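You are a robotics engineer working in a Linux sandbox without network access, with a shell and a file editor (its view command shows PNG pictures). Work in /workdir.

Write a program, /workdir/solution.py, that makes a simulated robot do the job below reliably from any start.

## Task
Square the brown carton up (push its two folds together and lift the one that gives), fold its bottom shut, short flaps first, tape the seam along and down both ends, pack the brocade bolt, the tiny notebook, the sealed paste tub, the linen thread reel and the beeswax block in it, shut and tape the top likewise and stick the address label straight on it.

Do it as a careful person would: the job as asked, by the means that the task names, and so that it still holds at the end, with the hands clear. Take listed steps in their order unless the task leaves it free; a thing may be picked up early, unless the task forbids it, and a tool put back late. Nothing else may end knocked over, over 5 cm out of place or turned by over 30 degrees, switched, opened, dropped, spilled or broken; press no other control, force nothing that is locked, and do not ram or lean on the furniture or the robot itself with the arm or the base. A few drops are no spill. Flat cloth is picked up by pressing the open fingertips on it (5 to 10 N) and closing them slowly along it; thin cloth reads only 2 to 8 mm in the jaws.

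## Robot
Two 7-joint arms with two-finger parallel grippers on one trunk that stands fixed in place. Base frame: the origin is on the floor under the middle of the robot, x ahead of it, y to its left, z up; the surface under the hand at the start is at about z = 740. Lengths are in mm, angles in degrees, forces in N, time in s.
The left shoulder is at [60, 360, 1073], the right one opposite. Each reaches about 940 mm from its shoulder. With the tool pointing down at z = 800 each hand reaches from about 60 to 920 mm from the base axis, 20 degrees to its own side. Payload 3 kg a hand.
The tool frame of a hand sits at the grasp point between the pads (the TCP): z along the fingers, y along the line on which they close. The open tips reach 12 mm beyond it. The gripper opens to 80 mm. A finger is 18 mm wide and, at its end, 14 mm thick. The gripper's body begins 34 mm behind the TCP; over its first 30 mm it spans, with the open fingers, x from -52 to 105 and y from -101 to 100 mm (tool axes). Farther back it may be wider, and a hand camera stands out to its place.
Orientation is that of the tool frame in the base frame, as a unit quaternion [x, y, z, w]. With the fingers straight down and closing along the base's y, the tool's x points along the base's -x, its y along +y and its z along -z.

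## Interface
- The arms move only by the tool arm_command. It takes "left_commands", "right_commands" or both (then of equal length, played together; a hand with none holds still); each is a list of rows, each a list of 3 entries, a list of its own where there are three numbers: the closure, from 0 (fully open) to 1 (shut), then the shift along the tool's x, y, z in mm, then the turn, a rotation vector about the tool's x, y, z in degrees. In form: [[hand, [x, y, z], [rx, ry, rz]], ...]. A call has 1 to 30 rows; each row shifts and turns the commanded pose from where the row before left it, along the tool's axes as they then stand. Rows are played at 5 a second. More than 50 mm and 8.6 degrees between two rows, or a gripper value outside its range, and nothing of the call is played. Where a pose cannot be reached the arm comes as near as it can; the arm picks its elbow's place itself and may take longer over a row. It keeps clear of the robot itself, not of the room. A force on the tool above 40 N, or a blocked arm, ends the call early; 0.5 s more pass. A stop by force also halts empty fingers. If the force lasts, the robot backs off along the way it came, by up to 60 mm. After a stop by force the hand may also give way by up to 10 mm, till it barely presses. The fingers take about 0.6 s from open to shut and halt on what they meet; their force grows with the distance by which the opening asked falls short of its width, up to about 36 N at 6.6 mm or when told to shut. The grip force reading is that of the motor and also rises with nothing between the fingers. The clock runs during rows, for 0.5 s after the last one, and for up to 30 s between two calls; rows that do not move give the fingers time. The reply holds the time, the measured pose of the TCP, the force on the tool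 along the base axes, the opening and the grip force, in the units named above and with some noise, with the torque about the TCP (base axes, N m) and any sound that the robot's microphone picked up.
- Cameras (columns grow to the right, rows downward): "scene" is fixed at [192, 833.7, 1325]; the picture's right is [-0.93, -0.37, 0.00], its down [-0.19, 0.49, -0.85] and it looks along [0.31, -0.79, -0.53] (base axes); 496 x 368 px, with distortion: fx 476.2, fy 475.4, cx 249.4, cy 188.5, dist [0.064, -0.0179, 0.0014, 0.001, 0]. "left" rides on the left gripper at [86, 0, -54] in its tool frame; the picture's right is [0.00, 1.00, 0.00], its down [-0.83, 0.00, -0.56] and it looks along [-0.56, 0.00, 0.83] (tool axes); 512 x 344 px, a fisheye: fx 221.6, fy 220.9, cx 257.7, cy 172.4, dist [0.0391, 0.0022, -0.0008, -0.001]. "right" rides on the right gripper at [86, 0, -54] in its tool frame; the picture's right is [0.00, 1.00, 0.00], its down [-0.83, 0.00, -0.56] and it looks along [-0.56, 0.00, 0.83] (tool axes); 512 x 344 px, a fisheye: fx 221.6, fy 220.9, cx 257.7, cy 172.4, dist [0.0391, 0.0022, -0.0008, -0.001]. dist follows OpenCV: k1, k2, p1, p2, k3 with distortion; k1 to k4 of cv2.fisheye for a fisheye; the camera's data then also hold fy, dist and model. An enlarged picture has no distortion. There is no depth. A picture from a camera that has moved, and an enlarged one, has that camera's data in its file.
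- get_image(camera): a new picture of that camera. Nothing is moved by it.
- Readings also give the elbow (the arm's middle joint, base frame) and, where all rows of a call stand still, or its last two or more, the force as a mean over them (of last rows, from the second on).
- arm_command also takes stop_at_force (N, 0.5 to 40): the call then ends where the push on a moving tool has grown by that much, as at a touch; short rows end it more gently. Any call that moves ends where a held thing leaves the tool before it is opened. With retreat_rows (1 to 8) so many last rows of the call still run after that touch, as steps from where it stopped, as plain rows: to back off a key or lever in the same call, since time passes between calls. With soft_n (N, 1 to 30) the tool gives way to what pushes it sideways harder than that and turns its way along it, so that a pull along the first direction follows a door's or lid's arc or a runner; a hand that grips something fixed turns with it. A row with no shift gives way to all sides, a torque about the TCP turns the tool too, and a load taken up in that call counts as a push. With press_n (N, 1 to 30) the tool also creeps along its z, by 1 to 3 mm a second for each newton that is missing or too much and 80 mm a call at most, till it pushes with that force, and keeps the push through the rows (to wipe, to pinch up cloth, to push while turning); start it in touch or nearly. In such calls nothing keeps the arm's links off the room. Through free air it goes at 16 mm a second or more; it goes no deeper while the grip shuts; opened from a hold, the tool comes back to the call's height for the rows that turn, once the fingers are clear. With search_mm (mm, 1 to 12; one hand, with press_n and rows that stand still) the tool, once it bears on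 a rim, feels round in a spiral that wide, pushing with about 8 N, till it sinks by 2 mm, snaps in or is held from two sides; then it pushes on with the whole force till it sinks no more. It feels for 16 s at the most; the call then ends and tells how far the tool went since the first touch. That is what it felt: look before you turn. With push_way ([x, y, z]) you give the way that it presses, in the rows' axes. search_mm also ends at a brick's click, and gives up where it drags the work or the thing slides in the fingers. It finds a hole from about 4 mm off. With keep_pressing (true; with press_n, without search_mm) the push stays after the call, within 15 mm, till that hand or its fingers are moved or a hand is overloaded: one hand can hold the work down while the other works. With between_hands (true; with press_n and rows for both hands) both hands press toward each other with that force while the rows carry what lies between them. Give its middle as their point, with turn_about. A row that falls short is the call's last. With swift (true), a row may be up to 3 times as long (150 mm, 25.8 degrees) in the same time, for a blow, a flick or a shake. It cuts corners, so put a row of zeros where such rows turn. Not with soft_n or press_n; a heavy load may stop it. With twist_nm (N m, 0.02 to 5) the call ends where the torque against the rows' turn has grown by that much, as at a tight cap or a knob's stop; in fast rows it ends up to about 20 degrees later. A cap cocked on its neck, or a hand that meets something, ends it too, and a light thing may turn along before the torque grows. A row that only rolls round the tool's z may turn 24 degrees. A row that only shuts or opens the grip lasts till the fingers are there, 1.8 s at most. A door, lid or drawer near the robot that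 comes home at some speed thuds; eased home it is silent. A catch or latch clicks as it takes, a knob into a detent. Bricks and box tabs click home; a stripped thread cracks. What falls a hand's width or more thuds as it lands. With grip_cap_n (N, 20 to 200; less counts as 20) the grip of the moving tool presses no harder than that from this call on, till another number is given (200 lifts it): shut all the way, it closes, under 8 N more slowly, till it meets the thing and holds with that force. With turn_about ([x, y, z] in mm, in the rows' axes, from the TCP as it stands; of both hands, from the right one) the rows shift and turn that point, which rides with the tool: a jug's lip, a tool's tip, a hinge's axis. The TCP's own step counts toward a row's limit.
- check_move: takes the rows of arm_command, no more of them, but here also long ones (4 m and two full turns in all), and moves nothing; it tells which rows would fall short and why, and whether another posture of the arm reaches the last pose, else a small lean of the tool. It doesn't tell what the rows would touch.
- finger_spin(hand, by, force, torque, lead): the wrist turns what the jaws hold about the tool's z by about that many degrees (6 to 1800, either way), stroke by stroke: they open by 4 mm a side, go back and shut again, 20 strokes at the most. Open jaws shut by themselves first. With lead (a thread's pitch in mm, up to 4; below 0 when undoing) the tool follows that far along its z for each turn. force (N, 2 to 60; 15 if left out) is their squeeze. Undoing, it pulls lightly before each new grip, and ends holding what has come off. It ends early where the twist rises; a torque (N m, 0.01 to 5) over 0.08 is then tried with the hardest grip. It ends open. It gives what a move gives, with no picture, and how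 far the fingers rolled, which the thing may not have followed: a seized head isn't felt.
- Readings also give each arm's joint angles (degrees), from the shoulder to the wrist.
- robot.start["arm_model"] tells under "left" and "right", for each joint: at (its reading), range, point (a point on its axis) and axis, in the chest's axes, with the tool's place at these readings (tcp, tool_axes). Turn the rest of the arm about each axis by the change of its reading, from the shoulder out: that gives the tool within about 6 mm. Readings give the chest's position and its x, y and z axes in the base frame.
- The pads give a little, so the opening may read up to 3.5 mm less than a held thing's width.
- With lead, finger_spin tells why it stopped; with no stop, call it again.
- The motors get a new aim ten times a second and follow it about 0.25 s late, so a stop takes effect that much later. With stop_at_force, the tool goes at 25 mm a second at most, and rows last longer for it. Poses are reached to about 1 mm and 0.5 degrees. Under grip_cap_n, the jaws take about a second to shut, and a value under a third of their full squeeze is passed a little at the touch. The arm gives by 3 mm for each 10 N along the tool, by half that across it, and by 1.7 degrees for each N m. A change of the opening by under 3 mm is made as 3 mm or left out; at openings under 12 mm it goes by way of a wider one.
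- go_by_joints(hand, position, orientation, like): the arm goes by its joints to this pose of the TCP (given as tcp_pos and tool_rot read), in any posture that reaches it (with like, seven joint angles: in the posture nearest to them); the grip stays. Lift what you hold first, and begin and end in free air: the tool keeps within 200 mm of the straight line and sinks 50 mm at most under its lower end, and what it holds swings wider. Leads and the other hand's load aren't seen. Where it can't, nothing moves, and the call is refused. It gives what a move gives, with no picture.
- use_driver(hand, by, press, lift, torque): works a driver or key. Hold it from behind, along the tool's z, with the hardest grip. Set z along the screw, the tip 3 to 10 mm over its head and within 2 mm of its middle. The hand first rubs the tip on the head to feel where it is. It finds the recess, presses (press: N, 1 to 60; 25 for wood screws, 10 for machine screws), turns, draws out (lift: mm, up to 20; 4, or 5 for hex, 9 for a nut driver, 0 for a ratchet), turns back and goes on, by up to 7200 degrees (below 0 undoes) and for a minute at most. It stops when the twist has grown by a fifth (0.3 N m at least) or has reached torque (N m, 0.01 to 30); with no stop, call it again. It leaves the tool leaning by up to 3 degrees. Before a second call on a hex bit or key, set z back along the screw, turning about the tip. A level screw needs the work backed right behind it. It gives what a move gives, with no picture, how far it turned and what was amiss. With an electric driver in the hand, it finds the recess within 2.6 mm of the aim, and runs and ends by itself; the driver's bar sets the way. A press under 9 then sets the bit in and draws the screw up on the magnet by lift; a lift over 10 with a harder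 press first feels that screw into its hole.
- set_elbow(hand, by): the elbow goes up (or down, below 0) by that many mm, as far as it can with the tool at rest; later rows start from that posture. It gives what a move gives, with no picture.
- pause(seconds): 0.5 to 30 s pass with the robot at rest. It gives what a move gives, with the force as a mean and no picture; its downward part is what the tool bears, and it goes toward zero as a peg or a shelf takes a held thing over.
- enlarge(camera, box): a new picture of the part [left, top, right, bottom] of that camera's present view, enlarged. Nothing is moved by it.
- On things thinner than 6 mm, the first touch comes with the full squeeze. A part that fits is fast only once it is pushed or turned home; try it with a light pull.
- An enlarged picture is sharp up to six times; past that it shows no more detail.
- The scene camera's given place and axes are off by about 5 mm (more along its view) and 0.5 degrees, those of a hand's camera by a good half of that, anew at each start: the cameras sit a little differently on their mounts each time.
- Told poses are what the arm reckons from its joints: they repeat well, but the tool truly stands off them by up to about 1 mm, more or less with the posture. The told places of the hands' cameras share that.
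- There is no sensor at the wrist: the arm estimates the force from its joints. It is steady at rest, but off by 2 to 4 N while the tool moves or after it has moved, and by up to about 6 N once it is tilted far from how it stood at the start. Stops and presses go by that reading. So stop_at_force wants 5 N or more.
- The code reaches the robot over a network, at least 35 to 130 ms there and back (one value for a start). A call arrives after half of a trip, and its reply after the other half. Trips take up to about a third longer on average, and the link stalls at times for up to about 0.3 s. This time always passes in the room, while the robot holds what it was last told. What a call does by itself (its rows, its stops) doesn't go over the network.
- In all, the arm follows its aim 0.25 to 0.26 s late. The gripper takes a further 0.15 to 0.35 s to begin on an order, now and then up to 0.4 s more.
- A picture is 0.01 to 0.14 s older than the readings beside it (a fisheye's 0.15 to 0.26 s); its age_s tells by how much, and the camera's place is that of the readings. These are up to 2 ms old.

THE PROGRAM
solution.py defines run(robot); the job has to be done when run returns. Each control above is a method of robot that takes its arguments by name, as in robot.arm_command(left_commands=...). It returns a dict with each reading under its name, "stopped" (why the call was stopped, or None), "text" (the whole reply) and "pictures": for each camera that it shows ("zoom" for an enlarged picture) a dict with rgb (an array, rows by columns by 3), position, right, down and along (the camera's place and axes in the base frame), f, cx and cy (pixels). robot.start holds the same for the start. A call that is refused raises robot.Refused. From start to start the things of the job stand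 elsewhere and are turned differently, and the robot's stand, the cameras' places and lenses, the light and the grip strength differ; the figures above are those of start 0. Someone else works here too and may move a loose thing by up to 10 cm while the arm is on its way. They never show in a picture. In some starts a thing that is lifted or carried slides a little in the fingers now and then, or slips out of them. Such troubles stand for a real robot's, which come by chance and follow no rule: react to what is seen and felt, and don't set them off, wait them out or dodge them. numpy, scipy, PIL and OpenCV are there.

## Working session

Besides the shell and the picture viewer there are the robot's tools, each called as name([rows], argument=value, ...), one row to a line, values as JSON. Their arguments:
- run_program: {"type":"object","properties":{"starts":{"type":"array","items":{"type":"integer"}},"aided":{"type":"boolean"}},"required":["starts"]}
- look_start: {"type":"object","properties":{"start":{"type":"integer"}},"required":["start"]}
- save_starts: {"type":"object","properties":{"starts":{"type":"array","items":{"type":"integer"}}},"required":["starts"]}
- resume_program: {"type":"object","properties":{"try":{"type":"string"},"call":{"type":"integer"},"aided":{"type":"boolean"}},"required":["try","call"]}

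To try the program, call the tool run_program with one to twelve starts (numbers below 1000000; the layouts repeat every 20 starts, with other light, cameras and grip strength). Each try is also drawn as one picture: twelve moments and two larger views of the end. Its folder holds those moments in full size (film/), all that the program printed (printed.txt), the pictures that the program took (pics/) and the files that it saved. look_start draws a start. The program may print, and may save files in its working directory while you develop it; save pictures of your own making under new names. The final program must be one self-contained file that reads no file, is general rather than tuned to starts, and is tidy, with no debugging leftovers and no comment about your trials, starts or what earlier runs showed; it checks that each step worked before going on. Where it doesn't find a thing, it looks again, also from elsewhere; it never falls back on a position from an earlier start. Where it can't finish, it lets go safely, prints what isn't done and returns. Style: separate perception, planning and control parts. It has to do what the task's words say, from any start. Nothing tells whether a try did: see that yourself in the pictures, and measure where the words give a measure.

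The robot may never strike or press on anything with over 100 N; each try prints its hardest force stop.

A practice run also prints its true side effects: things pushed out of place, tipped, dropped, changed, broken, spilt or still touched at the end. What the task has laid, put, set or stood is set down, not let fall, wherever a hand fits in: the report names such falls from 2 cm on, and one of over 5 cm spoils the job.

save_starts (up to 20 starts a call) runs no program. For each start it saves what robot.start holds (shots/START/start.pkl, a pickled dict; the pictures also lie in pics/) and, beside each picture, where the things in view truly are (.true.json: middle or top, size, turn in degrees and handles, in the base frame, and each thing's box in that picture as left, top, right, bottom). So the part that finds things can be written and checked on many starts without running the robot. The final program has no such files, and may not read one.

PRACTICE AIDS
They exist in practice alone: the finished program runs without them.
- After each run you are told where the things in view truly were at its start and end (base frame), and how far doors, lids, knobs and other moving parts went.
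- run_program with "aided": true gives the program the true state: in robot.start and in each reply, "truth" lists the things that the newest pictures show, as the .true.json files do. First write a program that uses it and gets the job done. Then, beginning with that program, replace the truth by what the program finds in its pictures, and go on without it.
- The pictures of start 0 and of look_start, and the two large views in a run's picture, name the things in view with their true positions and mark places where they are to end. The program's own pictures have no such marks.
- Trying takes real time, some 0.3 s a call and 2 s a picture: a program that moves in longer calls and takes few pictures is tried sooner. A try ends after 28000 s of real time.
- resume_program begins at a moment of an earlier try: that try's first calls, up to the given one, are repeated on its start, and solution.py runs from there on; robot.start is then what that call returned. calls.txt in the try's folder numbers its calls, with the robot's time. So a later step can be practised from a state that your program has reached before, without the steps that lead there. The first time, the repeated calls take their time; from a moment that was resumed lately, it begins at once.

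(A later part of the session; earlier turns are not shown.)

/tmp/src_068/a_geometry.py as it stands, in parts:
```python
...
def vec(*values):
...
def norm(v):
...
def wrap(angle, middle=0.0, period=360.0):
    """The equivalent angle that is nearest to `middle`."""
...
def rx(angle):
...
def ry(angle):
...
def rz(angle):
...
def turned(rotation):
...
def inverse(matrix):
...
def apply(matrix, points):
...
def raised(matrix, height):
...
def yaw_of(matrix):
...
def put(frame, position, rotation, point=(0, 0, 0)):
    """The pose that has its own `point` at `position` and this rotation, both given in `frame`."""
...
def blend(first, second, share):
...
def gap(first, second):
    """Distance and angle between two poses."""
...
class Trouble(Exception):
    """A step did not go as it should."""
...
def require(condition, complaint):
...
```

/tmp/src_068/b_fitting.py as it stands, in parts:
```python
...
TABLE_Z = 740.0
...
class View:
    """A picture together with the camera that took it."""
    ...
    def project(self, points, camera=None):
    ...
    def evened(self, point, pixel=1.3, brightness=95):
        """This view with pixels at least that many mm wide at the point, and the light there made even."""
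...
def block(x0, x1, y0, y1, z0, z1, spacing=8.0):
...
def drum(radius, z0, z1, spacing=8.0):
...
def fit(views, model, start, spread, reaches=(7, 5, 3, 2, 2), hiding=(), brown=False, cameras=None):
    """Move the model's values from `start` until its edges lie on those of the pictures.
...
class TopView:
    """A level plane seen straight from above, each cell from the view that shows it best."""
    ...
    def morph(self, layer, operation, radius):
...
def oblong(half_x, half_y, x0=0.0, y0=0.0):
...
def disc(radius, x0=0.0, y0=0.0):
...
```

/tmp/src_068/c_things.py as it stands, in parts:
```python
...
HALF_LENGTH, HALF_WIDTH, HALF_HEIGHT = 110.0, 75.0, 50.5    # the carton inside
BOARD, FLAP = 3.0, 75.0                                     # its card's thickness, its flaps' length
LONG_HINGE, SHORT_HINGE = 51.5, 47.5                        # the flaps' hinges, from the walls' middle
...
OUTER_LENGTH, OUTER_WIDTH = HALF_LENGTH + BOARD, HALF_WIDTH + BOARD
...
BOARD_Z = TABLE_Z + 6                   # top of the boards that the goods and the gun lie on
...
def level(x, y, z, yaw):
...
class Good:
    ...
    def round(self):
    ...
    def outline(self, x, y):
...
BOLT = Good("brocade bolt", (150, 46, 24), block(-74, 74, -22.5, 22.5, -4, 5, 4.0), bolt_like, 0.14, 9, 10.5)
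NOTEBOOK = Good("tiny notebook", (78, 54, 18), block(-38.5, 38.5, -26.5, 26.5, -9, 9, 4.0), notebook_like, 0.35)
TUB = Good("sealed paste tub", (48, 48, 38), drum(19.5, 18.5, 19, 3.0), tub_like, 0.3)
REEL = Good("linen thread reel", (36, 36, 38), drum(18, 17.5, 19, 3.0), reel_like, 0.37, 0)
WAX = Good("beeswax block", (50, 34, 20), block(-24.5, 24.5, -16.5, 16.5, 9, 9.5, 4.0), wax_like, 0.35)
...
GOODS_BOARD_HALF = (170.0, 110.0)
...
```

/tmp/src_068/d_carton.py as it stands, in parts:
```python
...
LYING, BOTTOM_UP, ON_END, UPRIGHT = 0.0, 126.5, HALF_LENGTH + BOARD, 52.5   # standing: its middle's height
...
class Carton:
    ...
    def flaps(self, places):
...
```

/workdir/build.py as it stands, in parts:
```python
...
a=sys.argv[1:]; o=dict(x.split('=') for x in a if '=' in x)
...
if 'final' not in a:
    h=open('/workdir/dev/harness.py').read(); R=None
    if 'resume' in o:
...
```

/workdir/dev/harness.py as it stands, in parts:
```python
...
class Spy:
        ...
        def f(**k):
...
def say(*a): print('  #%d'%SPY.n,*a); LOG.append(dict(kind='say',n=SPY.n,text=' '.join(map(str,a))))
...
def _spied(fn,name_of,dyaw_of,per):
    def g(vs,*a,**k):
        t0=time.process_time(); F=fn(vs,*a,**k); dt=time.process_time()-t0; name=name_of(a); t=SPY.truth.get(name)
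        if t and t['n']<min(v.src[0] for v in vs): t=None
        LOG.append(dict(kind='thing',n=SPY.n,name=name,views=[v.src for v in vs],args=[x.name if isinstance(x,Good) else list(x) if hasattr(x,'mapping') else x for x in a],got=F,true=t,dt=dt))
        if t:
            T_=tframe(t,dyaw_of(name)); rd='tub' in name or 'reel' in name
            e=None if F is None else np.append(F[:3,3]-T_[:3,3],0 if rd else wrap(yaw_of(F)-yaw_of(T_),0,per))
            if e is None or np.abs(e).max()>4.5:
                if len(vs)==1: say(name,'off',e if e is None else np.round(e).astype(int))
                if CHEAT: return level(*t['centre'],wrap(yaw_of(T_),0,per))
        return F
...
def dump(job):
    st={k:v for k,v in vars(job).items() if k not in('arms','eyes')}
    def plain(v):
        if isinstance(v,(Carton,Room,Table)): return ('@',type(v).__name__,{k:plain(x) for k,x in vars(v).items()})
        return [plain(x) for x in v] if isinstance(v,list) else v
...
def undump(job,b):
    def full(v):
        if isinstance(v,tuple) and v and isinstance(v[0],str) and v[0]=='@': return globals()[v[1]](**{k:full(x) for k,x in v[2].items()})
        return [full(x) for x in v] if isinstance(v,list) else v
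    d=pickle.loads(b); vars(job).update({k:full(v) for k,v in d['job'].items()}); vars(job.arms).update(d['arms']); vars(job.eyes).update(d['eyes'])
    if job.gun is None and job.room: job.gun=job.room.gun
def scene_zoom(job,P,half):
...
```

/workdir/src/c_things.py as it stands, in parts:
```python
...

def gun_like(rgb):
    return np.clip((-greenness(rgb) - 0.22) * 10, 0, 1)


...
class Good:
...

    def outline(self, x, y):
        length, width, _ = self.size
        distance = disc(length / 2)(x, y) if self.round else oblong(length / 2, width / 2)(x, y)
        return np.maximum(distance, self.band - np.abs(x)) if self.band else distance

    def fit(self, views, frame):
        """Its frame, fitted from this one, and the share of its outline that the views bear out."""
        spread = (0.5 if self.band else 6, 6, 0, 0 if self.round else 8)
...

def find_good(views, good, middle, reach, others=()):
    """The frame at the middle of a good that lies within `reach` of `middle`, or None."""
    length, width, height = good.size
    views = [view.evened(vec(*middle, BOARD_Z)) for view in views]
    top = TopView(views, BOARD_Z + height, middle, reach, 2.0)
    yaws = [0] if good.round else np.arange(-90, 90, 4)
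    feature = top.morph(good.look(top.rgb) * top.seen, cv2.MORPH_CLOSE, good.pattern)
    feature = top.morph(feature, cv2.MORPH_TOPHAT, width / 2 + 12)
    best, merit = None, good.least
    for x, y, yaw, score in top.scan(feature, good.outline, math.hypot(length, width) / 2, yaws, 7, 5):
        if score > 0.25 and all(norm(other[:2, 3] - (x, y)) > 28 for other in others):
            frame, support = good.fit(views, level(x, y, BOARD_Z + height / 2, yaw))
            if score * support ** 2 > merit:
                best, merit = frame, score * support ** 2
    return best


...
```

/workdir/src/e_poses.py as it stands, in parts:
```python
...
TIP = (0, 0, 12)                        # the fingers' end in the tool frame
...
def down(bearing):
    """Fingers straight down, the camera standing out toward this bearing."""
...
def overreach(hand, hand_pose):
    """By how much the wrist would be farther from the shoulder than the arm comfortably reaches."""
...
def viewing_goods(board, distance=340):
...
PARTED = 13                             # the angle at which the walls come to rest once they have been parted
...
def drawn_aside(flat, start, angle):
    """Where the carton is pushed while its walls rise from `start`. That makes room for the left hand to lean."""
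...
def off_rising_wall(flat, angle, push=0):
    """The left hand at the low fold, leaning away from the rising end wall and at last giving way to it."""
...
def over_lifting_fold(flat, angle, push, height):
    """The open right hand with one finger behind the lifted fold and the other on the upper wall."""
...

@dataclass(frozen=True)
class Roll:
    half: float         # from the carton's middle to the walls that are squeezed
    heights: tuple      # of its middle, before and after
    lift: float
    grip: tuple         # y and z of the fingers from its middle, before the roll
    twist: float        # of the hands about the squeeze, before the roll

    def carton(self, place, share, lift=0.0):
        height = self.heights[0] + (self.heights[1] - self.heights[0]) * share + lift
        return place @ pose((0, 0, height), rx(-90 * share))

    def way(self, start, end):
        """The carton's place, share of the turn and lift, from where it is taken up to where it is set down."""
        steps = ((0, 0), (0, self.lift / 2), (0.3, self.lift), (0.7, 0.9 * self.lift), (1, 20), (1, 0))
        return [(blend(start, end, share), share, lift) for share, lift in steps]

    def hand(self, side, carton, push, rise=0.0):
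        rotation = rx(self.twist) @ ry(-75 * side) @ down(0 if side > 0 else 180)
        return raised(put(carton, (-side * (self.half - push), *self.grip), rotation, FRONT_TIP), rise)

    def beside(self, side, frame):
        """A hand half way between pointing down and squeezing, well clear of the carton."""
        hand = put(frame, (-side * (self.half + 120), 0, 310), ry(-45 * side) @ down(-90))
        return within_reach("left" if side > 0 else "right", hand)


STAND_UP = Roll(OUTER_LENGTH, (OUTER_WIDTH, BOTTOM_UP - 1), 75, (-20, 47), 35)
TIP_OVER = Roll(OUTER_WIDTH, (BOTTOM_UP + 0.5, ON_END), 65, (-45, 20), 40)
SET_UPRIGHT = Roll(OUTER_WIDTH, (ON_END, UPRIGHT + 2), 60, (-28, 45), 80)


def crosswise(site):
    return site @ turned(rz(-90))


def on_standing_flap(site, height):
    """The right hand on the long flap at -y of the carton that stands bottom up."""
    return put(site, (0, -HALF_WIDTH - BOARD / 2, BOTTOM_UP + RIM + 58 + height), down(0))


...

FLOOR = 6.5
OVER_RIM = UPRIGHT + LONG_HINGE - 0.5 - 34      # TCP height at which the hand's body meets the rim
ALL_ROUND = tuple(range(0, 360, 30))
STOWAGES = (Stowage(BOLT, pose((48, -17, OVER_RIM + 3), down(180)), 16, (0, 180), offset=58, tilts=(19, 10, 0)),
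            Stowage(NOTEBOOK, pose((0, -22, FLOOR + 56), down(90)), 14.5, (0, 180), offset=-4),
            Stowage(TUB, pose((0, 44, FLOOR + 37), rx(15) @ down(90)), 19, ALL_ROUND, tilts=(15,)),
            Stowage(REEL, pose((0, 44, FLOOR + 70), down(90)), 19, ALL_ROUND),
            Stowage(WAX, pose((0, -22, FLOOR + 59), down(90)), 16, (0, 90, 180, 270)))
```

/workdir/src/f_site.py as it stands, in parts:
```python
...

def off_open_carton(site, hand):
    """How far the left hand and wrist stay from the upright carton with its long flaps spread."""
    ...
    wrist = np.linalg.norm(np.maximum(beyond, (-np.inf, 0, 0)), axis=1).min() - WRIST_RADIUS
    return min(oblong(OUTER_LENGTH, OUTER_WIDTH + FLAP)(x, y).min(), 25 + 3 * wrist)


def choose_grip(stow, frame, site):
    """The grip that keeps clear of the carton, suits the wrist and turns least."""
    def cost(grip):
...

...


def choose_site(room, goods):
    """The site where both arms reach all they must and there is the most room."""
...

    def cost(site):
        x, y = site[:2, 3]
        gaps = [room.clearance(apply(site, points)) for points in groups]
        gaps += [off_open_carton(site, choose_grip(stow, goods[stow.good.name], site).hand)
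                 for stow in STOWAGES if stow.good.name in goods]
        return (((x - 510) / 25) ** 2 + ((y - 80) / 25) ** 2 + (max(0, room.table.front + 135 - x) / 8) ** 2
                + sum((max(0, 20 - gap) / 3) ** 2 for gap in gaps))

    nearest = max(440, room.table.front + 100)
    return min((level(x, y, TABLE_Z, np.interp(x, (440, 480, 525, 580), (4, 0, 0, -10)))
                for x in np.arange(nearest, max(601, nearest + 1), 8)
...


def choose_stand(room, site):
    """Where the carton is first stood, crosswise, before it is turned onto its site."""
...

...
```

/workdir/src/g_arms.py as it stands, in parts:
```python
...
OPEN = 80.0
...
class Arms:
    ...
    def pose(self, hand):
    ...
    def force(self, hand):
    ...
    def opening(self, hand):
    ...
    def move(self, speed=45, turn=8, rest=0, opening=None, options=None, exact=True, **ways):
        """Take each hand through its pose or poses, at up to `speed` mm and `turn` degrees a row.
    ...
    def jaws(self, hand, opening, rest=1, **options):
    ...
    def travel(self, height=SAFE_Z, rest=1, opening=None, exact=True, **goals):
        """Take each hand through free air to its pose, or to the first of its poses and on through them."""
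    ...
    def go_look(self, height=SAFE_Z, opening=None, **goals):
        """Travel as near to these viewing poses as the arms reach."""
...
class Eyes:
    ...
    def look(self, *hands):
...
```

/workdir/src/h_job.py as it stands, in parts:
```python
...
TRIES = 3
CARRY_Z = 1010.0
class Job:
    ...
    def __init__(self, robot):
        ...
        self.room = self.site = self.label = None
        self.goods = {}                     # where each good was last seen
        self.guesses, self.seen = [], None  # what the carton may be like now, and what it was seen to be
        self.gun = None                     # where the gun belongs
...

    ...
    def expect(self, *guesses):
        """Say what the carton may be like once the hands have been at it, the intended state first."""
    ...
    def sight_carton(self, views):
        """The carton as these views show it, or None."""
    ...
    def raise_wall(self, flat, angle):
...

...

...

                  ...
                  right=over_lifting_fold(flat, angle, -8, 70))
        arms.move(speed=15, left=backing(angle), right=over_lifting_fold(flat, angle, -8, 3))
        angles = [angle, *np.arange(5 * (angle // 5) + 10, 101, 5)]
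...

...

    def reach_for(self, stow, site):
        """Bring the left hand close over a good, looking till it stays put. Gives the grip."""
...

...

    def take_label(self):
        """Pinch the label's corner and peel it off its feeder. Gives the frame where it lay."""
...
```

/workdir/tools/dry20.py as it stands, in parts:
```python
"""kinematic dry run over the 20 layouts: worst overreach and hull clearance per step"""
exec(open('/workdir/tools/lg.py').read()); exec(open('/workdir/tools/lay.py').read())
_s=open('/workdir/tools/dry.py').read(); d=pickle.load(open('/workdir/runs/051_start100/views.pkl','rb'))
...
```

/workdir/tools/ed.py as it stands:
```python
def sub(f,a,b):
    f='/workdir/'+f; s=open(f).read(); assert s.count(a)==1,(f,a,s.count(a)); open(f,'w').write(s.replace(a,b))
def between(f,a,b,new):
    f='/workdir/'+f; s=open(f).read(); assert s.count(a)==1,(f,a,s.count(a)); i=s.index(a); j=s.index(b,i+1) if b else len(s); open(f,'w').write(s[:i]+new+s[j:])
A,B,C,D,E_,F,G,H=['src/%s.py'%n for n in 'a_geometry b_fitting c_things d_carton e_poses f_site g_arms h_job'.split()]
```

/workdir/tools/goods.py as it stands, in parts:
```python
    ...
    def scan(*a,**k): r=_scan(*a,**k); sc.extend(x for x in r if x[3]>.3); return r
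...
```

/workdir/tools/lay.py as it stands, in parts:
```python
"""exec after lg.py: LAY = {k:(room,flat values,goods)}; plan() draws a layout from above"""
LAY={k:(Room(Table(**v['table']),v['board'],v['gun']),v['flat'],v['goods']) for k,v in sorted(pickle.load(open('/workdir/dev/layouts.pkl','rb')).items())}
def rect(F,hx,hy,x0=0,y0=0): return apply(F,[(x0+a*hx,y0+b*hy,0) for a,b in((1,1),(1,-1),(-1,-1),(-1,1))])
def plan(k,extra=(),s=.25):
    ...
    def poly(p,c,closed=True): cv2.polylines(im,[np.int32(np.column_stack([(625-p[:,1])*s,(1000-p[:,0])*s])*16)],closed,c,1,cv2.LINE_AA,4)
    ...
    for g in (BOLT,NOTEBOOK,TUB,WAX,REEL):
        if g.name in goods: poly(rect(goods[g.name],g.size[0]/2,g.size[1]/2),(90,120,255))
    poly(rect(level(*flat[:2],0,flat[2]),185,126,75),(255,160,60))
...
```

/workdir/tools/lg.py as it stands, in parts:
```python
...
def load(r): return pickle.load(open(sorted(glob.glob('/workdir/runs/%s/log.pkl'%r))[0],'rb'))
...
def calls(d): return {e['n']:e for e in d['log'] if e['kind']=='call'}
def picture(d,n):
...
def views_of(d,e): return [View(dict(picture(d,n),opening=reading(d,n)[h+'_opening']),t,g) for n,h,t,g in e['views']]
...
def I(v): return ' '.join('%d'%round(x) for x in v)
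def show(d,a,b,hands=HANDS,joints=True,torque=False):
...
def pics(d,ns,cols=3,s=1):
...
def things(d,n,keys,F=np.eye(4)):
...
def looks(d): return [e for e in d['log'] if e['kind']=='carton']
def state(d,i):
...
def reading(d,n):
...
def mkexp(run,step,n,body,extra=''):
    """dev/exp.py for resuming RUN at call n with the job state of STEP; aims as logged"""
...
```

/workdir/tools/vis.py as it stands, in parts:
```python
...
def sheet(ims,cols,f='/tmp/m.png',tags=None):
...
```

```bash
cd /workdir; cat > /tmp/a.py <<'E'
exec(open('tools/lg.py').read())
d=load('070_start232'); v=[e for e in looks(d) if e['n']<=29][-1]['got']['values']; print(v)
mkexp('070_start232',1,35,'''
flat=level(%f,%f,TABLE_Z,%f); angle=PARTED
backing=lambda at: off_rising_wall(drawn_aside(flat, angle, at), at)
holding=lambda at: over_lifting_fold(drawn_aside(flat, angle, at), at, 2, np.interp(at, (40, 60, 75), (3, -1, -2)))
for at in (64,67,69,71,73,75,78,82):
    arms.move(speed=5,rest=2,left=backing(at),right=holding(at))
    print(at,np.round(arms.force('left')),np.round(arms.force('right')),np.round(arms.pose('right')[:3,3]-arms.aim['right'][:3,3],1),arms.reading['left_torque'],arms.reading['right_torque'],arms.opening('right'))
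    if at in (69,73): scene_zoom(job,apply(flat,(60,0,90)),190); job.eyes.look('right')
'''%tuple(v[:3]))
E
python3 /tmp/a.py | cut -c1-250
```

```text
[442.1  61.9 -99.3   2.1   0.    0.    0.    0. ]
CompletedProcess(args=['/workdir/build.py', 'nocheat', 'resume=070_start232:1', 'x=/workdir/dev/exp.py'], returncode=0, stdout='resume 070_start232 call 17\n', stderr='') -> use call 35
```

resume_program(try="070_start232", call=35, aided=true)

```text
start 232: the program ran to its end; ended at 106 s after 13 calls; force stops 0; side effects: kit carton right is still touched; kit carton back is still touched; kit carton left is still touched; picture: runs/071_start232/film.png
truly, at the start (base frame, mm): brown carton middle [484.0, 31.0, 742.0], turned -99.0 degrees; brocade bolt middle [643.0, 298.0, 758.0], turned -169.0 degrees; brown carton inside top [440.0, 38.0, 818.0], turned -99.0 degrees; tiny notebook middle [556.0, 239.0, 755.0], turned -175.0 degrees; sealed paste tub middle [540.0, 343.0, 765.0], turned -171.0 degrees; linen thread reel middle [520.0, 446.0, 765.0], turned -171.0 degrees; beeswax block middle [617.0, 435.0, 756.0], turned -163.0 degrees; address label middle [465.0, -479.0, 821.0], turned -96.0 degrees; brown carton back top flap middle [548.0, -131.0, 751.0], turned to 0.0 degrees (shut 90.0, open 0.0); brown carton back wall middle [460.0, -117.0, 751.0], turned to 178.0 degrees (shut 90.0, open 0.0); goods board middle [589.0, 355.0, 743.0], turned -171.0 degrees; red tape gun middle [490.0, -327.0, 775.0], turned -6.0 degrees; brown carton back bottom flap middle [373.0, -103.0, 751.0], turned to 0.0 degrees (shut 90.0, open 0.0); carton leaflet middle [808.0, -121.0, 873.0], turned -95.0 degrees; brown carton front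 top flap middle [572.0, 17.0, 742.0], turned to 0.0 degrees (shut 90.0, open 0.0); brown carton right bottom flap middle [371.0, -138.0, 744.0], turned to -0.0 degrees (shut 90.0, open 0.0)
truly, at the end (base frame, mm): brown carton middle [434.0, 13.0, 742.0], turned -99.0 degrees; brocade bolt middle [643.0, 298.0, 758.0], turned -169.0 degrees; brown carton inside top [390.0, 20.0, 818.0], turned -99.0 degrees; tiny notebook middle [556.0, 239.0, 755.0], turned -175.0 degrees; sealed paste tub middle [540.0, 343.0, 765.0], turned -171.0 degrees; linen thread reel middle [520.0, 446.0, 765.0], turned -171.0 degrees; beeswax block middle [617.0, 435.0, 756.0], turned -163.0 degrees; address label middle [465.0, -479.0, 821.0], turned -96.0 degrees; brown carton left wall middle [449.0, 109.0, 818.0], turned to 78.5 degrees (shut 90.0, open 0.0); brown carton back wall middle [429.0, -16.0, 892.0], turned to 101.6 degrees (shut 90.0, open 0.0); brown carton right wall middle [413.0, -112.0, 817.0], turned to 78.5 degrees (shut 90.0, open 0.0); brown carton left top flap middle [533.0, 95.0, 818.0], turned to 0.0 degrees (shut 90.0, open 0.0); brown carton left bottom flap middle [366.0, 123.0, 818.0], turned to 0.0 degrees (shut 90.0, open 0.0); brown carton back top flap middle [517.0, -30.0, 892.0], turned to 0.0 degrees (shut 90.0, open 0.0); brown carton back bottom flap middle [341.0, -2.0, 892.0], turned to 0.0 degrees (shut 90.0, open 0.0); brown carton right top flap middle [497.0, -125.0, 817.0], turned to -0.0 degrees (shut 90.0, open 0.0)
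truly, parts that move: brown carton back top flap turns from 90 (shut) to 0 (open) degrees: 0 at the start, 0 to 0 on the way, 0 at the end; brown carton back wall turns from 90 (shut) to 0 (open) degrees: 178 at the start, 101.6 to 178 on the way, 101.6 at the end; brown carton back bottom flap turns from 90 (shut) to 0 (open) degrees: 0 at the start, 0 to 0 on the way, 0 at the end; brown carton front top flap turns from 90 (shut) to 0 (open) degrees: 0 at the start, 0 to 0 on the way, 0 at the end; brown carton right bottom flap turns from 90 (shut) to 0 (open) degrees: -0 at the start, -0 to -0 on the way, -0 at the end; brown carton front bottom flap turns from 90 (shut) to 0 (open) degrees: 0 at the start, 0 to 0 on the way, 0 at the end; brown carton left wall turns from 90 (shut) to 0 (open) degrees: 2 at the start, 2 to 78.5 on the way, 78.5 at the end; brown carton left bottom flap turns from 90 (shut) to 0 (open) degrees: 0 at the start, 0 to 0 on the way, 0 at the end
64 [ 2.  9. -4.] [-1. -8.  9.] [ 0.7 -1.3  5. ] [-0.07, 0.22, -0.04] [-0.01, -0.22, -0.16] 80.1
67 [ 2.  9. -4.] [  0. -10.  11.] [ 0.7 -2.1  5. ] [-0.05, 0.22, -0.05] [0.1, -0.23, -0.29] 80.1
69 [ 2.  9. -4.] [-0. -8. 12.] [ 0.5 -1.8  5.3] [-0.06, 0.25, -0.05] [-0.01, -0.16, 0.06] 80.1
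71 [ 2.  9. -4.] [-0. -6. 10.] [ 0.7 -1.3  5.6] [-0.06, 0.24, -0.05] [-0.01, -0.11, -0.15] 80.1
73 [2. 4. 1.] [-1. -3.  6.] [-0.1 -0.8  2.8] [-0.06, 0.28, -0.12] [0.34, -0.41, 0.0] 79.8
75 [ 0.  2. -0.] [ 1. -4.  5.] [-0.1 -0.7  1.8] [-0.16, 0.05, -0.13] [0.27, -0.19, -0.16] 80.1
78 [-0.  4.  0.] [ 1. -5. -0.] [-0.3 -1.4  1.1] [-0.47, 0.0, -0.18] [0.4, -0.05, -0.14] 80.1
82 [1. 4. 2.] [ 0. -6.  3.] [-0.2 -1.7  1.6] [-0.31, -0.02, -0.22] [0.22, 0.01, -0.25] 80.1
clock 106 real 18
```

```bash
cd /workdir; cat > /tmp/e.py <<'E'
exec(open('tools/ed.py').read())
sub(H,'np.interp(at, (40, 60, 75), (3, -1, -2))','np.interp(at, (65, 90), (0, -2))')
sub(H,'right=over_lifting_fold(flat, angle, -8, 3))','right=over_lifting_fold(flat, angle, -8, -1))')
E
python3 /tmp/e.py; cat > /tmp/a.py <<'E'
exec(open('tools/lg.py').read())
ims=[];tags=[]
def crop(r,n,key,half=60):
    d=load(r); c=calls(d)
    while not c[n]['pics'] or 'scene' in c[n]['pics']: n+=1
    p=picture(d,n); t=[t for t in c[n]['truth'] if key in t['name']][0]; v=View(p); u,w=v.project(vec(*t['centre'])); s=half*p['f']/norm(vec(*t['centre'])-p['position'])
    M=np.array([[s/150,0,u-s],[0,s/150,w-s]]); ims.append(cv2.warpAffine(p['rgb'],M,(300,300),flags=cv2.WARP_INVERSE_MAP|cv2.INTER_CUBIC)); tags.append('%s %d'%(r[-3:],n))
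crop('068_start232',245,'reel',90); crop('068_start232',237,'reel'); crop('068_start235',178,'tub'); crop('070_start237',156,'tub',130)
crop('070_start224',225,'wax',90); crop('070_start234',161,'bolt',130); crop('070_start234',212,'wax',90); crop('070_start233',175,'tub')
sheet(ims,4,tags=tags)
for r,n,k in (('070_start224',221,'wax'),('070_start234',157,'bolt'),('070_start234',208,'wax')):
    d=load(r); show(d,n,n,['left'],False); things(d,n-3,[k]); things(d,n+5,[k])
E
python3 /tmp/a.py | cut -c1-250
```

```text
#221 t564 |L 451 280 904 e(-61 317 -51;37) F(0 0 1) o5.5 
    withdraw
  @218 block 452 279 756 y-53 t0
  @226 block 449 283 756 y-47 t0
#157 t409 |L 578 382 875 e(6 404 -87;99) F(0 -1 -1) o25.9 
    withdraw
  @154 bolt 586 440 758 y-9 t0
  @162 bolt 586 437 758 y-8 t0
#208 t524 |L 564 302 990 e(41 329 35;3) F(1 -1 0) o31.1 heard: thud
    withdraw
  @205 block 563 301 756 y-3 t0
  @213 block 564 303 756 y6 t0
```

View /tmp/m.png

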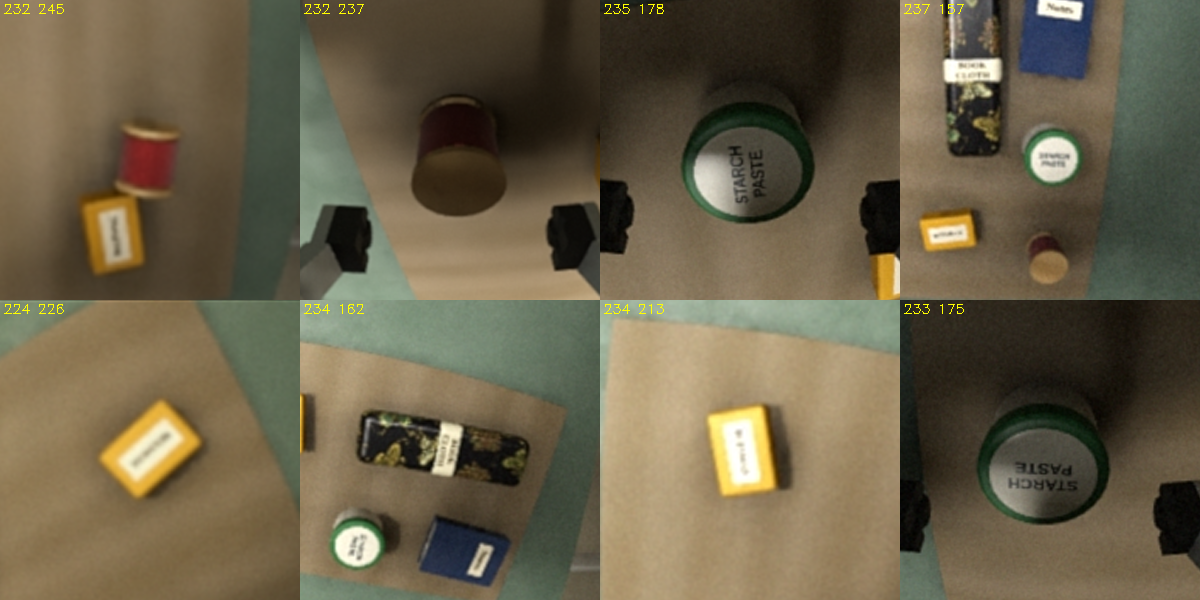

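```bash
cd /workdir; cat > /tmp/e.py <<'E'
exec(open('tools/ed.py').read())
sub(C,'''@dataclass(frozen=True)
class Good:
    name: str
    size: tuple         # along its x (the longer side), y and z, as it lies
    shape: Prism        # the part of it that has a clear outline from above
    look: object        # colours -> values that are about 1 on this good's top and 0 around it
    least: float        # the merit below which a match is taken for something else
''','''@dataclass(frozen=True)
class Good:
    """A thing to be packed, in one of the ways that it can lie."""
    name: str
    size: tuple             # along its x, y and z
    shape: Prism            # the part of it that has a clear outline from above
    look: object            # colours -> values that are about 1 on this good's top and 0 around it
    least: float            # the merit below which a match is taken for something else
''')
sub(C,'''    def outline(self, x, y):
        length, width, _ = self.size
        distance = disc(length / 2)(x, y) if self.round else oblong(length / 2, width / 2)(x, y)
        return np.maximum(distance, self.band - np.abs(x)) if self.band else distance
''','''    def outline(self, x, y):
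        length, width, _ = self.size
        return disc(length / 2)(x, y) if self.round else oblong(length / 2, width / 2)(x, y)

    def coloured(self, x, y):
        return np.maximum(self.outline(x, y), self.band - np.abs(x)) if self.band else self.outline(x, y)
''')
between(C,'''

def find_good(views''','@dataclass\nclass Table','''GOODS = (NOTEBOOK, WAX, TUB, BOLT, REEL)        # the plainest to see come first
TOPPLED = (Good(WAX.name, (50, 20, 34), block(-24.5, 24.5, -9.5, 9.5, -17, 17, 4.0), wax_like, 0.15),
           Good(TUB.name, (46, 46, 38), drum(23, -19, 19, 3.0), tub_like, 0.2),
           Good(TUB.name, (38, 48, 48), block(-19, 19, -23, 23, -6, 10, 4.0), tub_like, 0.1),
           Good(REEL.name, (37, 36, 36), block(-16, 16, -16, 16, 2, 8, 3.0), red_like, 0.08, 0))


def find_good(views, good, middle, reach, others=(), floor=BOARD_Z):
    """The frame at the middle of a good that lies within `reach` of `middle`, or None."""
    length, width, height = good.size
    views = [view.evened(vec(*middle, floor)) for view in views]
    top = TopView(views, floor + height, middle, (reach, reach), 2.0)
    yaws = [0] if good.round else np.arange(-90, 90, 4)
    feature = top.morph(good.look(top.rgb) * top.seen, cv2.MORPH_CLOSE, good.pattern)
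    feature = top.morph(feature, cv2.MORPH_TOPHAT, width / 2 + 12)
    best, merit = None, good.least
    for x, y, yaw, score in top.scan(feature, good.coloured, math.hypot(length, width) / 2, yaws, 7, 5):
        if score > 0.25 and all(norm(other[:2, 3] - (x, y)) > 28 for other in others):
            frame, support = good.fit(views, level(x, y, floor + height / 2, yaw))
            if score * support ** 2 > merit:
                best, merit = frame, score * support ** 2
    return best


def follow_good(views, good, frame, board, others):
    """The frame of a good from a close view over where it was last seen, or None."""
    floor = frame[2, 3] - good.size[2] / 2
    found = find_good(views, good, frame[:2, 3], 120, others, floor)
    frame = frame if found is None else found
    if floor < BOARD_Z + 1:
        x, y, _ = apply(inverse(board), frame[:3, 3])
        floor = BOARD_Z if oblong(*GOODS_BOARD_HALF)(x, y) < 0 else TABLE_Z
    frame = level(*frame[:2, 3], floor + good.size[2] / 2, yaw_of(frame))
    frame, support = good.fit([view.evened(frame[:3, 3]) for view in views], frame)
    return frame if found is not None or support > 0.65 else None


def find_goods(views, place, wanted=GOODS, reach=260):
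    """The frames of the wanted goods that lie around this place and at its height."""
    frames = {}
    for good in wanted:
        if all(other.name != good.name for other in frames):
            frame = find_good(views, good, place[:2, 3], reach, frames.values(), place[2, 3])
            if frame is not None:
                frames[good] = frame
    return frames


''')
s=open(C).read().replace('gun_like','red_like'); open(C,'w').write(s)
between(E_,'@dataclass(frozen=True)\nclass Grip','FLOOR = 6.5','''@dataclass(frozen=True)
class Grip:
    hand: np.ndarray        # the left hand on the good
    width: float            # of the good between the fingers
    opening: float          # of the fingers on their way down
    release: np.ndarray     # the hand in the site's frame, when the good is in its place

    def fingers(self):
        """Points on the outer faces of the open fingers."""
        return apply(self.hand, [(x, side * (self.opening / 2 + 14), 0) for x in (-9, 0, 9) for side in (-1, 1)])


@dataclass(frozen=True)
class Stowage:
    good: Good
    release: np.ndarray     # as a Grip's, for the first of the tilts
    depth: float            # of the fingertips below the good's top
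    turns: tuple            # the turns of the grip about the good that will do
    offset: float = 0.0     # of the grip from the good's middle
    tilts: tuple = (0,)

    def grips(self, frame):
        """The ways to take the good that lies at `frame`, with each finger passing it widely or closely."""
        height = self.good.size[2] / 2 + TIP[2] - self.depth
        for turn, tilt, gap_left, gap_right in product(self.turns, self.tilts, (13, 3.5), (13, 3.5)):
            width, less = self.good.size[0 if turn % 180 == 90 else 1], self.tilts[0] - tilt
            hand = pose((self.offset, (gap_left - gap_right) / 2, height), ry(tilt) @ down(180))
            yield Grip(frame @ turned(rz(turn)) @ hand, width, width + gap_left + gap_right,
                       raised(self.release @ turned(ry(-less)), less / 2.5))

    def lying_as(self, good):
        """This stowage for the same thing, however it lies."""
        if good is self.good:
            return self
        depth = good.size[2] / 2 + 7
        release = raised(self.release, (good.size[2] - depth) - (self.good.size[2] - self.depth))
        return replace(self, good=good, release=release, depth=depth, turns=ALL_ROUND if good.round else FOUR_WAYS)

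    @property
    def highest(self):
        """The hand's height at which the good only just stays under the flaps."""
        return TABLE_Z + UPRIGHT + SHORT_HINGE - BOARD - self.depth + TIP[2]


''')
sub(E_,'ALL_ROUND = tuple(range(0, 360, 30))','''SPREAD_FLAP = pose((0, HALF_WIDTH + FLAP / 2, UPRIGHT + LONG_HINGE + 1))
ALL_ROUND, FOUR_WAYS = tuple(range(0, 360, 30)), (0, 90, 180, 270)
LEFT_PILE, RIGHT_PILE = 44, -22                 # y of the two piles of goods in the carton''')
between(E_,'            Stowage(NOTEBOOK',None,'''            Stowage(NOTEBOOK, pose((0, RIGHT_PILE, FLOOR + 56), down(90)), 14.5, (0, 180), offset=-4),
            Stowage(TUB, pose((0, LEFT_PILE, FLOOR + 37), rx(15) @ down(90)), 19, ALL_ROUND, tilts=(15,)),
            Stowage(REEL, pose((0, LEFT_PILE, FLOOR + 70), down(90)), 19, ALL_ROUND),
            Stowage(WAX, pose((0, RIGHT_PILE, FLOOR + 59), down(90)), 16, FOUR_WAYS))


def over_other_pile(release):
    """Where to set a good down, as deep as the hand gets, if its own pile is too high."""
    return pose((0, RIGHT_PILE if release[1, 3] > 0 else LEFT_PILE, FLOOR + 56), release[:3, :3])


''')
between(F,'def choose_grip','def choose_site','''def choose_grip(stow, goods, site, near=None):
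    """The grip that keeps clear of the carton and the other goods, suits the wrist and turns least.

    With a hand pose `near`, it is one that is turned like that.
    """
    def off_others(points):
        return min((good.outline(*apply(inverse(frame), points).T[:2]).min()
                    for good, frame in goods.items() if good is not stow.good), default=np.inf)

    def cost(grip):
        bearing = wrap(yaw_of(grip.hand), 100)
        return (max(0, 25 - off_open_carton(site, grip.hand)) * 10 + max(0, 5 - off_others(grip.fingers())) * 50
                + max(0, abs(bearing - 100) - 135) * 20 + max(0, overreach("left", raised(grip.hand, 40))) * 20
                + gap(grip.release, stow.release)[1] * 10 + (grip.width - grip.opening) * 10
                + abs(bearing - wrap(yaw_of(site @ grip.release), 100))
                + (0 if near is None else max(0, gap(grip.hand, near)[1] - 5) * 100))

    return min(stow.grips(goods[stow.good]), key=cost)


''')
sub(F,'''        gaps += [off_open_carton(site, choose_grip(stow, goods[stow.good.name], site).hand)
                 for stow in STOWAGES if stow.good.name in goods]
        return (''','''        if with_goods:
            gaps += [off_open_carton(site, choose_grip(stow, goods, site).hand)
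                     for stow in STOWAGES if stow.good in goods]
        return (''')
sub(F,'''    def cost(site):
''','''    def cost(site, with_goods=False):
''')
between(F,'    return min((level(x, y, TABLE_Z, np.interp','def choose_stand','''    sites = [level(x, y, TABLE_Z, np.interp(x, (440, 480, 525, 580), (4, 0, 0, -10)))
             for x in np.arange(nearest, max(601, nearest + 1), 8)
             for y in np.arange(np.interp(x, (440, 490, 540, 600), (45, 0, -30, 40)), 171, 8)]
    best, least = None, np.inf
    for site in sorted(sites, key=cost):
        if cost(site) >= least:
            break
        whole = cost(site, with_goods=True)
        if whole < least:
            best, least = site, whole
    return best


''')
between(H,'    def reach_for(self, stow, site):','    def take_label','''    def look_for_goods(self, place, distance=340, reach=260):
        """Look around a place for the goods that are still to be packed, upright or toppled."""
        self.arms.go_look(height=CARRY_Z, left=viewing_goods(place, distance))
        wanted = [good for good in GOODS + TOPPLED if good.name not in self.packed]
        self.goods = find_goods(self.eyes.look("left"), place, wanted, reach)

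    def lying(self, name):
        """The way that this good was last seen to lie, or None."""
        return next((good for good in self.goods if good.name == name), None)

    def look_on_flap(self, name, site):
        """Look whether a good has come to lie on the spread flap that it was carried over."""
        flap = site @ SPREAD_FLAP
        self.look_for_goods(flap, 280, 130)
        self.goods = {good: frame for good, frame in self.goods.items() if good.name == name
                      and oblong(HALF_LENGTH, FLAP / 2 + 5)(*apply(inverse(flap), frame[:3, 3])[:2]) < 0}
        return self.lying(name)

    def search_for(self, name, site):
        board = self.room.goods_board
        for share, distance in ((0, 340), (0.3, 340), (0, 400), (-0.2, 300)):
            if not self.lying(name):
                self.look_for_goods(level(*blend(board, site, share)[:2, 3], BOARD_Z, 0), distance)
                self.goods = {good: frame for good, frame in self.goods.items()
                              if OPEN_CARTON(*apply(inverse(site), frame[:3, 3])[:2]) > 0}
        good = self.lying(name) or self.look_on_flap(name, site)
        require(good, f"the {name} is not to be seen")
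        return good

    def reach_for(self, stow, site):
        """Bring the left hand close over a good, looking till it stays put. Gives its stowage and the grip."""
        arms = self.arms
        for _ in range(TRIES + 1):
            good = self.search_for(stow.good.name, site)
            stowage = stow.lying_as(good)
            grip = choose_grip(stowage, self.goods, site)
            frame = self.goods.pop(good)
            arms.travel(height=CARRY_Z, opening=min(OPEN, grip.width + 26), left=raised(grip.hand, 35))
            found = follow_good(self.eyes.look("left"), good, frame, self.room.goods_board, self.goods.values())
            if found is not None and norm(found[:2, 3] - frame[:2, 3]) < 12:
                return stowage, choose_grip(stowage, {**self.goods, good: found}, site, grip.hand)
        raise Trouble(f"the {stow.good.name} does not stay put")

    def put_back(self):
        """Set the good in the left hand down where it was taken from."""
        self.arms.travel(height=CARRY_Z, rest=0, left=raised(self.taken_from, 25))
        self.arms.move(left=self.taken_from, options={"stop_at_force": 10})

    def pack(self, stow):
        arms, name, site = self.arms, stow.good.name, self.carton().site
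        stow, grip = self.reach_for(stow, site)
        if grip.opening < arms.asked["left"] - 3:
            arms.jaws("left", grip.opening, 2)
        require(arms.move(left=[raised(grip.hand, 30), grip.hand], options={"stop_at_force": 10}),
                "the fingers met something on their way down")
        require(abs(arms.jaws("left", 0, grip_cap_n=20) - grip.width + 1) < 5, "the fingers missed it")
        self.taken_from = grip.hand
        try:
            self.lower_into_carton(stow, grip, site)
        except Trouble:
            x, y, _ = apply(inverse(site), arms.reading["left_tcp_pos"])
            if arms.jaws("left", 0) > grip.width - 8 or oblong(HALF_LENGTH, HALF_WIDTH)(x, y) > 0:
                raise
            require(not self.look_on_flap(name, site), "it slipped out of the fingers onto a flap")
            print(f"The {name} slipped out of the fingers into the carton.")
        self.taken_from = None
        self.packed.append(name)
        arms.jaws("left", grip.width + 7, 3)
        arms.move(rest=1, left=raised(arms.aim["left"], max(0, CARRY_Z - arms.aim["left"][2, 3])))

    def lower_into_carton(self, stow, grip, site):
        arms = self.arms
        arms.travel(height=CARRY_Z, left=raised(site @ grip.release, 150))
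        self.expect(*self.guesses)
        site = (self.sight_carton(self.eyes.look("right")) or self.carton()).site
        for release in (site @ grip.release, site @ over_other_pile(grip.release)):
            arms.travel(height=stow.highest + 60, rest=0, left=raised(release, stow.highest + 30 - release[2, 3]))
            arms.move(left=release, options={"stop_at_force": 10})
            require(arms.opening("left") > grip.width - 8, "it slipped out of the fingers")
            if arms.pose("left")[2, 3] < stow.highest:
                return
        raise Trouble("it meets something on its way into the carton")

''')
sub(H,'''        self.goods = {}                     # where each good was last seen
''','''        self.goods, self.packed = {}, []    # where each good was last seen, and the names of those in the carton
''')
sub(F,'oblong(OUTER_LENGTH, OUTER_WIDTH + FLAP)(x, y).min()','OPEN_CARTON(x, y).min()')
sub(F,'def off_open_carton','''OPEN_CARTON = oblong(OUTER_LENGTH, OUTER_WIDTH + FLAP)


def off_open_carton''')
E
python3 /tmp/e.py; head -30 src/a_geometry.py; grep -n "def blend" -A8 src/a_geometry.py; cat tools/goods.py
```

```text
"""Square up a flat carton, tape its bottom, pack five goods, tape its top and label it.

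The file has four parts:
  geometry    vectors, rotations and poses (4 x 4 matrices; mm and degrees)
  perception  shape models of the things, fitted to the edges in the hand cameras' pictures
  planning    where the carton is to stand, and the hand poses of each step
  control     arm motions, and the steps of the job with their checks
"""
import copy
import math
from contextlib import suppress
from dataclasses import dataclass, field, replace
from functools import lru_cache, partial

import cv2
import numpy as np
from scipy.ndimage import median_filter, minimum_filter1d
from scipy.spatial.transform import Rotation

# =============================================================================
# Geometry
# =============================================================================


def vec(*values):
    return np.array(values, float)


def norm(v):
    return float(np.linalg.norm(v))
117:def blend(first, second, share):
118-    turn = to_rotvec(first[:3, :3].T @ second[:3, :3])
119-    return pose(first[:3, 3] + (second[:3, 3] - first[:3, 3]) * share,
120-                first[:3, :3] @ from_rotvec(turn * share))
121-
122-
123-def gap(first, second):
124-    """Distance and angle between two poses."""
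125-    return norm(second[:3, 3] - first[:3, 3]), norm(to_rotvec(first[:3, :3].T @ second[:3, :3]))
exec(open('/workdir/tools/lg.py').read())
G={g.name:g for g in (BOLT,NOTEBOOK,TUB,WAX,REEL)}
import os
def samples():
    S=pickle.load(open('/tmp/gs.pkl','rb')) if os.path.exists('/tmp/gs.pkl') else {}
    new=[r for r in runs('05[368]_*')+runs('0[6-9]*') if r not in S]
    for r in new:
        d=load(r); S[r]=[]
        for e in d['log']:
            if e['kind']=='thing' and e['name'] in G and e['true'] and len(e['views'])==1:
                n,h,t,g=e['views'][0]
                S[r].append((e['name'],e['n'],(dict(picture(d,n),opening=reading(d,n)[h+'_opening']),t,g),tframe(e['true'],0 if 'wax' in e['name'] else 90),e['args'][1],e['args'][2]))
    if new: pickle.dump(S,open('/tmp/gs.pkl','wb'))
    O={}
    for r,L in S.items():
        for name,n,v,T,mid,reach in L: O.setdefault((name,reach[0]<200),[]).append((r,n,View(*v),T,mid,reach))
    return O
def cands(views,good,middle,reach):
    out=[]; _fit=Good.fit; _scan=TopView.scan; sc=[]
    def scan(*a,**k): r=_scan(*a,**k); sc.extend(x for x in r if x[3]>.3); return r
    def f(*a,**k): r=_fit(*a,**k); out.append(r); return r
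    Good.fit=f; TopView.scan=scan
    try: find_good(views,good,middle,reach)
    finally: Good.fit=_fit; TopView.scan=_scan
    return [(r[0][:3,3],s[3],r[1]) for r,s in zip(out,sc)]
if __name__=='__main__' and sys.argv[0].endswith('goods.py'):
  for (name,close),L in sorted(samples().items()):
    if len(sys.argv)>1 and not any(a in name for a in sys.argv[1:]): continue
    tr=[];fa=[];er=[]
    for r,n,v,T,mid,reach in L:
        c=[(norm(x[:2]-T[:2,3]),s*u*u) for x,s,u in cands([v],G[name],mid,reach)]
        t=max([(m,e) for e,m in c if e<9] or [(0,99)]); tr.append(t[0]); er.append(t[1]); fa.append(max([m for e,m in c if e>=9] or [0]))
    i=np.argsort(tr)[:3]
    print('%-18s'%name,'close' if close else 'wide ',len(L),'true',['%.2f %s#%d'%(tr[k],L[k][0][:3]+L[k][0][9:],L[k][1]) for k in i],'false',np.round(sorted(fa)[-3:],2).tolist(),'err',np.round(sorted(er)[-3:],1).tolist(),'lost',sum(f>t for f,t in zip(fa,tr)))
```

```bash
cd /workdir; cat > /tmp/e.py <<'E'
exec(open('tools/ed.py').read())
sub(A,'from functools import lru_cache, partial\n','from functools import lru_cache, partial\nfrom itertools import product\n')
sub(H,'arms.travel(height=stow.highest + 60, rest=0, left=raised(release, stow.highest + 30 - release[2, 3]))','arms.travel(height=release[2, 3] + 150, rest=0, left=raised(release, stow.highest + 25 - release[2, 3]))')
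sub('dev/harness.py',"    def plain(v):\n","    st['goods']={(g.name,g.size):f for g,f in job.goods.items()}\n    def plain(v):\n")
sub('dev/harness.py',"    if job.gun is None and job.room","    job.goods={next(g for g in GOODS+TOPPLED if k in(g.name,(g.name,g.size))):f for k,f in job.goods.items()}\n    if job.gun is None and job.room")
sub('dev/harness.py',"if len(vs)==1: say(","if len(vs)==1 and not (a and isinstance(a[0],Good) and e is None and (a[0] in TOPPLED or a[2]<200)): say(")
sub('dev/harness.py',"x.name if isinstance(x,Good)","(x.name,x.size) if isinstance(x,Good)")
sub('tools/lay.py',"v['flat'],v['goods'])","v['flat'],{g:v['goods'][g.name] for g in GOODS if g.name in v['goods']})")
sub('tools/lay.py',"if g.name in goods: poly(rect(goods[g.name]","if g in goods: poly(rect(goods[g]")
sub('tools/dry20.py',"goods[g.name]","goods.get(g)")
E
python3 /tmp/e.py; cat > /tmp/a.py <<'E'
exec(open('tools/lg.py').read())
d=load('068_start232'); st=state(d,12)['job']; board=st['room'][2]['goods_board']
for e in d['log']:
    if e['kind']=='thing' and e['n'] in(245,249,251):
        vs=views_of(d,e); t=time.time()
        g=find_goods(vs,board,[g for g in GOODS+TOPPLED if g.name in(REEL.name,WAX.name)]); print(e['n'],[(k.size,I(f[:3,3]),round(yaw_of(f))) for k,f in g.items()],time.time()-t,e['true']['centre'],e['true']['yaw'])
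        R=TOPPLED[-1]
        if R in g: print(R.fit([v.evened(g[R][:3,3]) for v in vs],g[R])[1]); gr=choose_grip(STOWAGES[3].lying_as(R),g,st['site']); print(I(gr.hand[:3,3]),yaw_of(gr.hand),gr.opening)
d=load('070_start237'); st=state(d,9)['job']; board=st['room'][2]['goods_board']
for e in d['log']:
    if e['kind']=='thing' and e['n'] in(157,):
        vs=views_of(d,e); t=time.time()
        g=find_goods(vs,board,GOODS+TOPPLED); print(e['n'],[(k.size,I(f[:3,3]),round(yaw_of(f))) for k,f in g.items()],time.time()-t)
        gr=choose_grip(STOWAGES[0],g,st['site']); print(I(gr.hand[:3,3]),yaw_of(gr.hand),gr.opening)
exec(open('tools/lay.py').read())
for k in LAY:
    t=time.time(); s=choose_site(LAY[k][0],LAY[k][2]); print(k,I(s[:2,3]),'%.1f'%(time.time()-t),end='; ')
E
python3 /tmp/a.py | cut -c1-550; python3 tools/dry20.py | grep '\['
```

```text
245 [((50, 34, 20), '627 450 756', 15), ((37, 36, 36), '576 462 764', -3)] 2.9851267337799072 [576.0, 467.0, 764.0] -90.0
0.5
576 462 769 177.20228123844814 62
249 [((50, 34, 20), '627 450 756', 15), ((37, 36, 36), '575 463 764', -3)] 2.7976419925689697 [576.0, 467.0, 764.0] -90.0
0.7708333333333334
575 463 769 176.96144892002664 62
251 [((50, 34, 20), '627 450 756', 15), ((37, 36, 36), '576 463 764', -1)] 2.6610026359558105 [576.0, 467.0, 764.0] -90.0
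0.5625
576 463 769 178.94031897663714 62
157 [((78, 54, 18), '545 358 755', -4), ((50, 34, 20), '728 268 756', -82), ((48, 48, 38), '649 358 765', 0), ((150, 46, 24), '580 292 758', 1), ((36, 36, 38), '753 363 765', 0)] 3.2964789867401123
638 288 766 -179.07008666085162 62.5
0 464 23 0.3; 1 532 31 0.2; 2 497 92 0.3; 3 440 133 0.3; 4 504 -8 5.6; 5 532 87 0.4; 6 481 56 0.5; 7 524 4 0.3; 8 508 45 0.3; 9 602 48 0.3; 10 440 61 0.3; 11 532 103 0.3; 12 440 45 1.1; 13 440 77 0.4; 14 532 -9 0.3; 15 497 36 0.4; 16 516 72 0.3; 17 505 -9 0.4; 18 480 81 0.4; 19 456 95 0.4; 
2: [2 hull -1 r 539 -50 882] 
4: [7 hull -1 l 548 99 817] 
5: [2 reach 17 r 700 -47 996] 
9: [5 reach 20 r 680 -289 1045] [7 hull -3 l 664 146 817] [15 reach 19 r 682 -289 1030] 
12: [7 hull -1 l 476 155 817] 
```

```bash
cd /workdir; cat > /tmp/a.py <<'E'
exec(open('tools/lg.py').read())
d=load('065_start204'); show(d,108,122,['right'],False); c=calls(d)
for n in range(100,125):
    if n in c and c[n]['pics'] and any('gun' in t['name'] for t in c[n]['truth']): things(d,n,['gun','carton inside'])
ns=[n for n in range(111,125) if n in c and c[n]['pics']]; print(ns,[list(c[n]['pics']) for n in ns]); pics(d,ns[:6],3,0.8)
print([t for t in c[ns[0]]['truth'] if 'gun' in t['name']])
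E
python3 /tmp/a.py | cut -c1-350
```

```text
#108 t268 |R 298 3 1013 e(-2 0 1;2) F(-7 -3 -3) o22.8 
#109 t270 |R 307 2 1019 e(-3 0 1;1) F(-8 -2 -1) o22.8 heard: snap
#110 t271 |R 293 0 1020 e(0 -1 1;0) F(-2 -1 -4) o22.8 
#111 t275 |R 538 -255 1192 e(0 0 1;0) F(-1 -1 2) o0.0 heard: thud
    withdraw
#113 t276 |R 538 -290 1192 e(0 0 0;0) F(0 -2 2) o0.0 
#114 t279 
#115 t285 |R 411 -148 1149 e(0 0 1;0) F(-2 1 0) o0.0 
    carton off [  0   0   0   0 -16   8 -17  10] 0.67
#118 t291 |R 575 -169 1148 e(0 -1 0;0) F(-2 0 -2) o0.0 
#119 t296 
#120 t297 
#121 t298 
#122 t300 
[112, 116, 117, 123] [['scene'], ['left'], ['right'], ['right']]
[]
```

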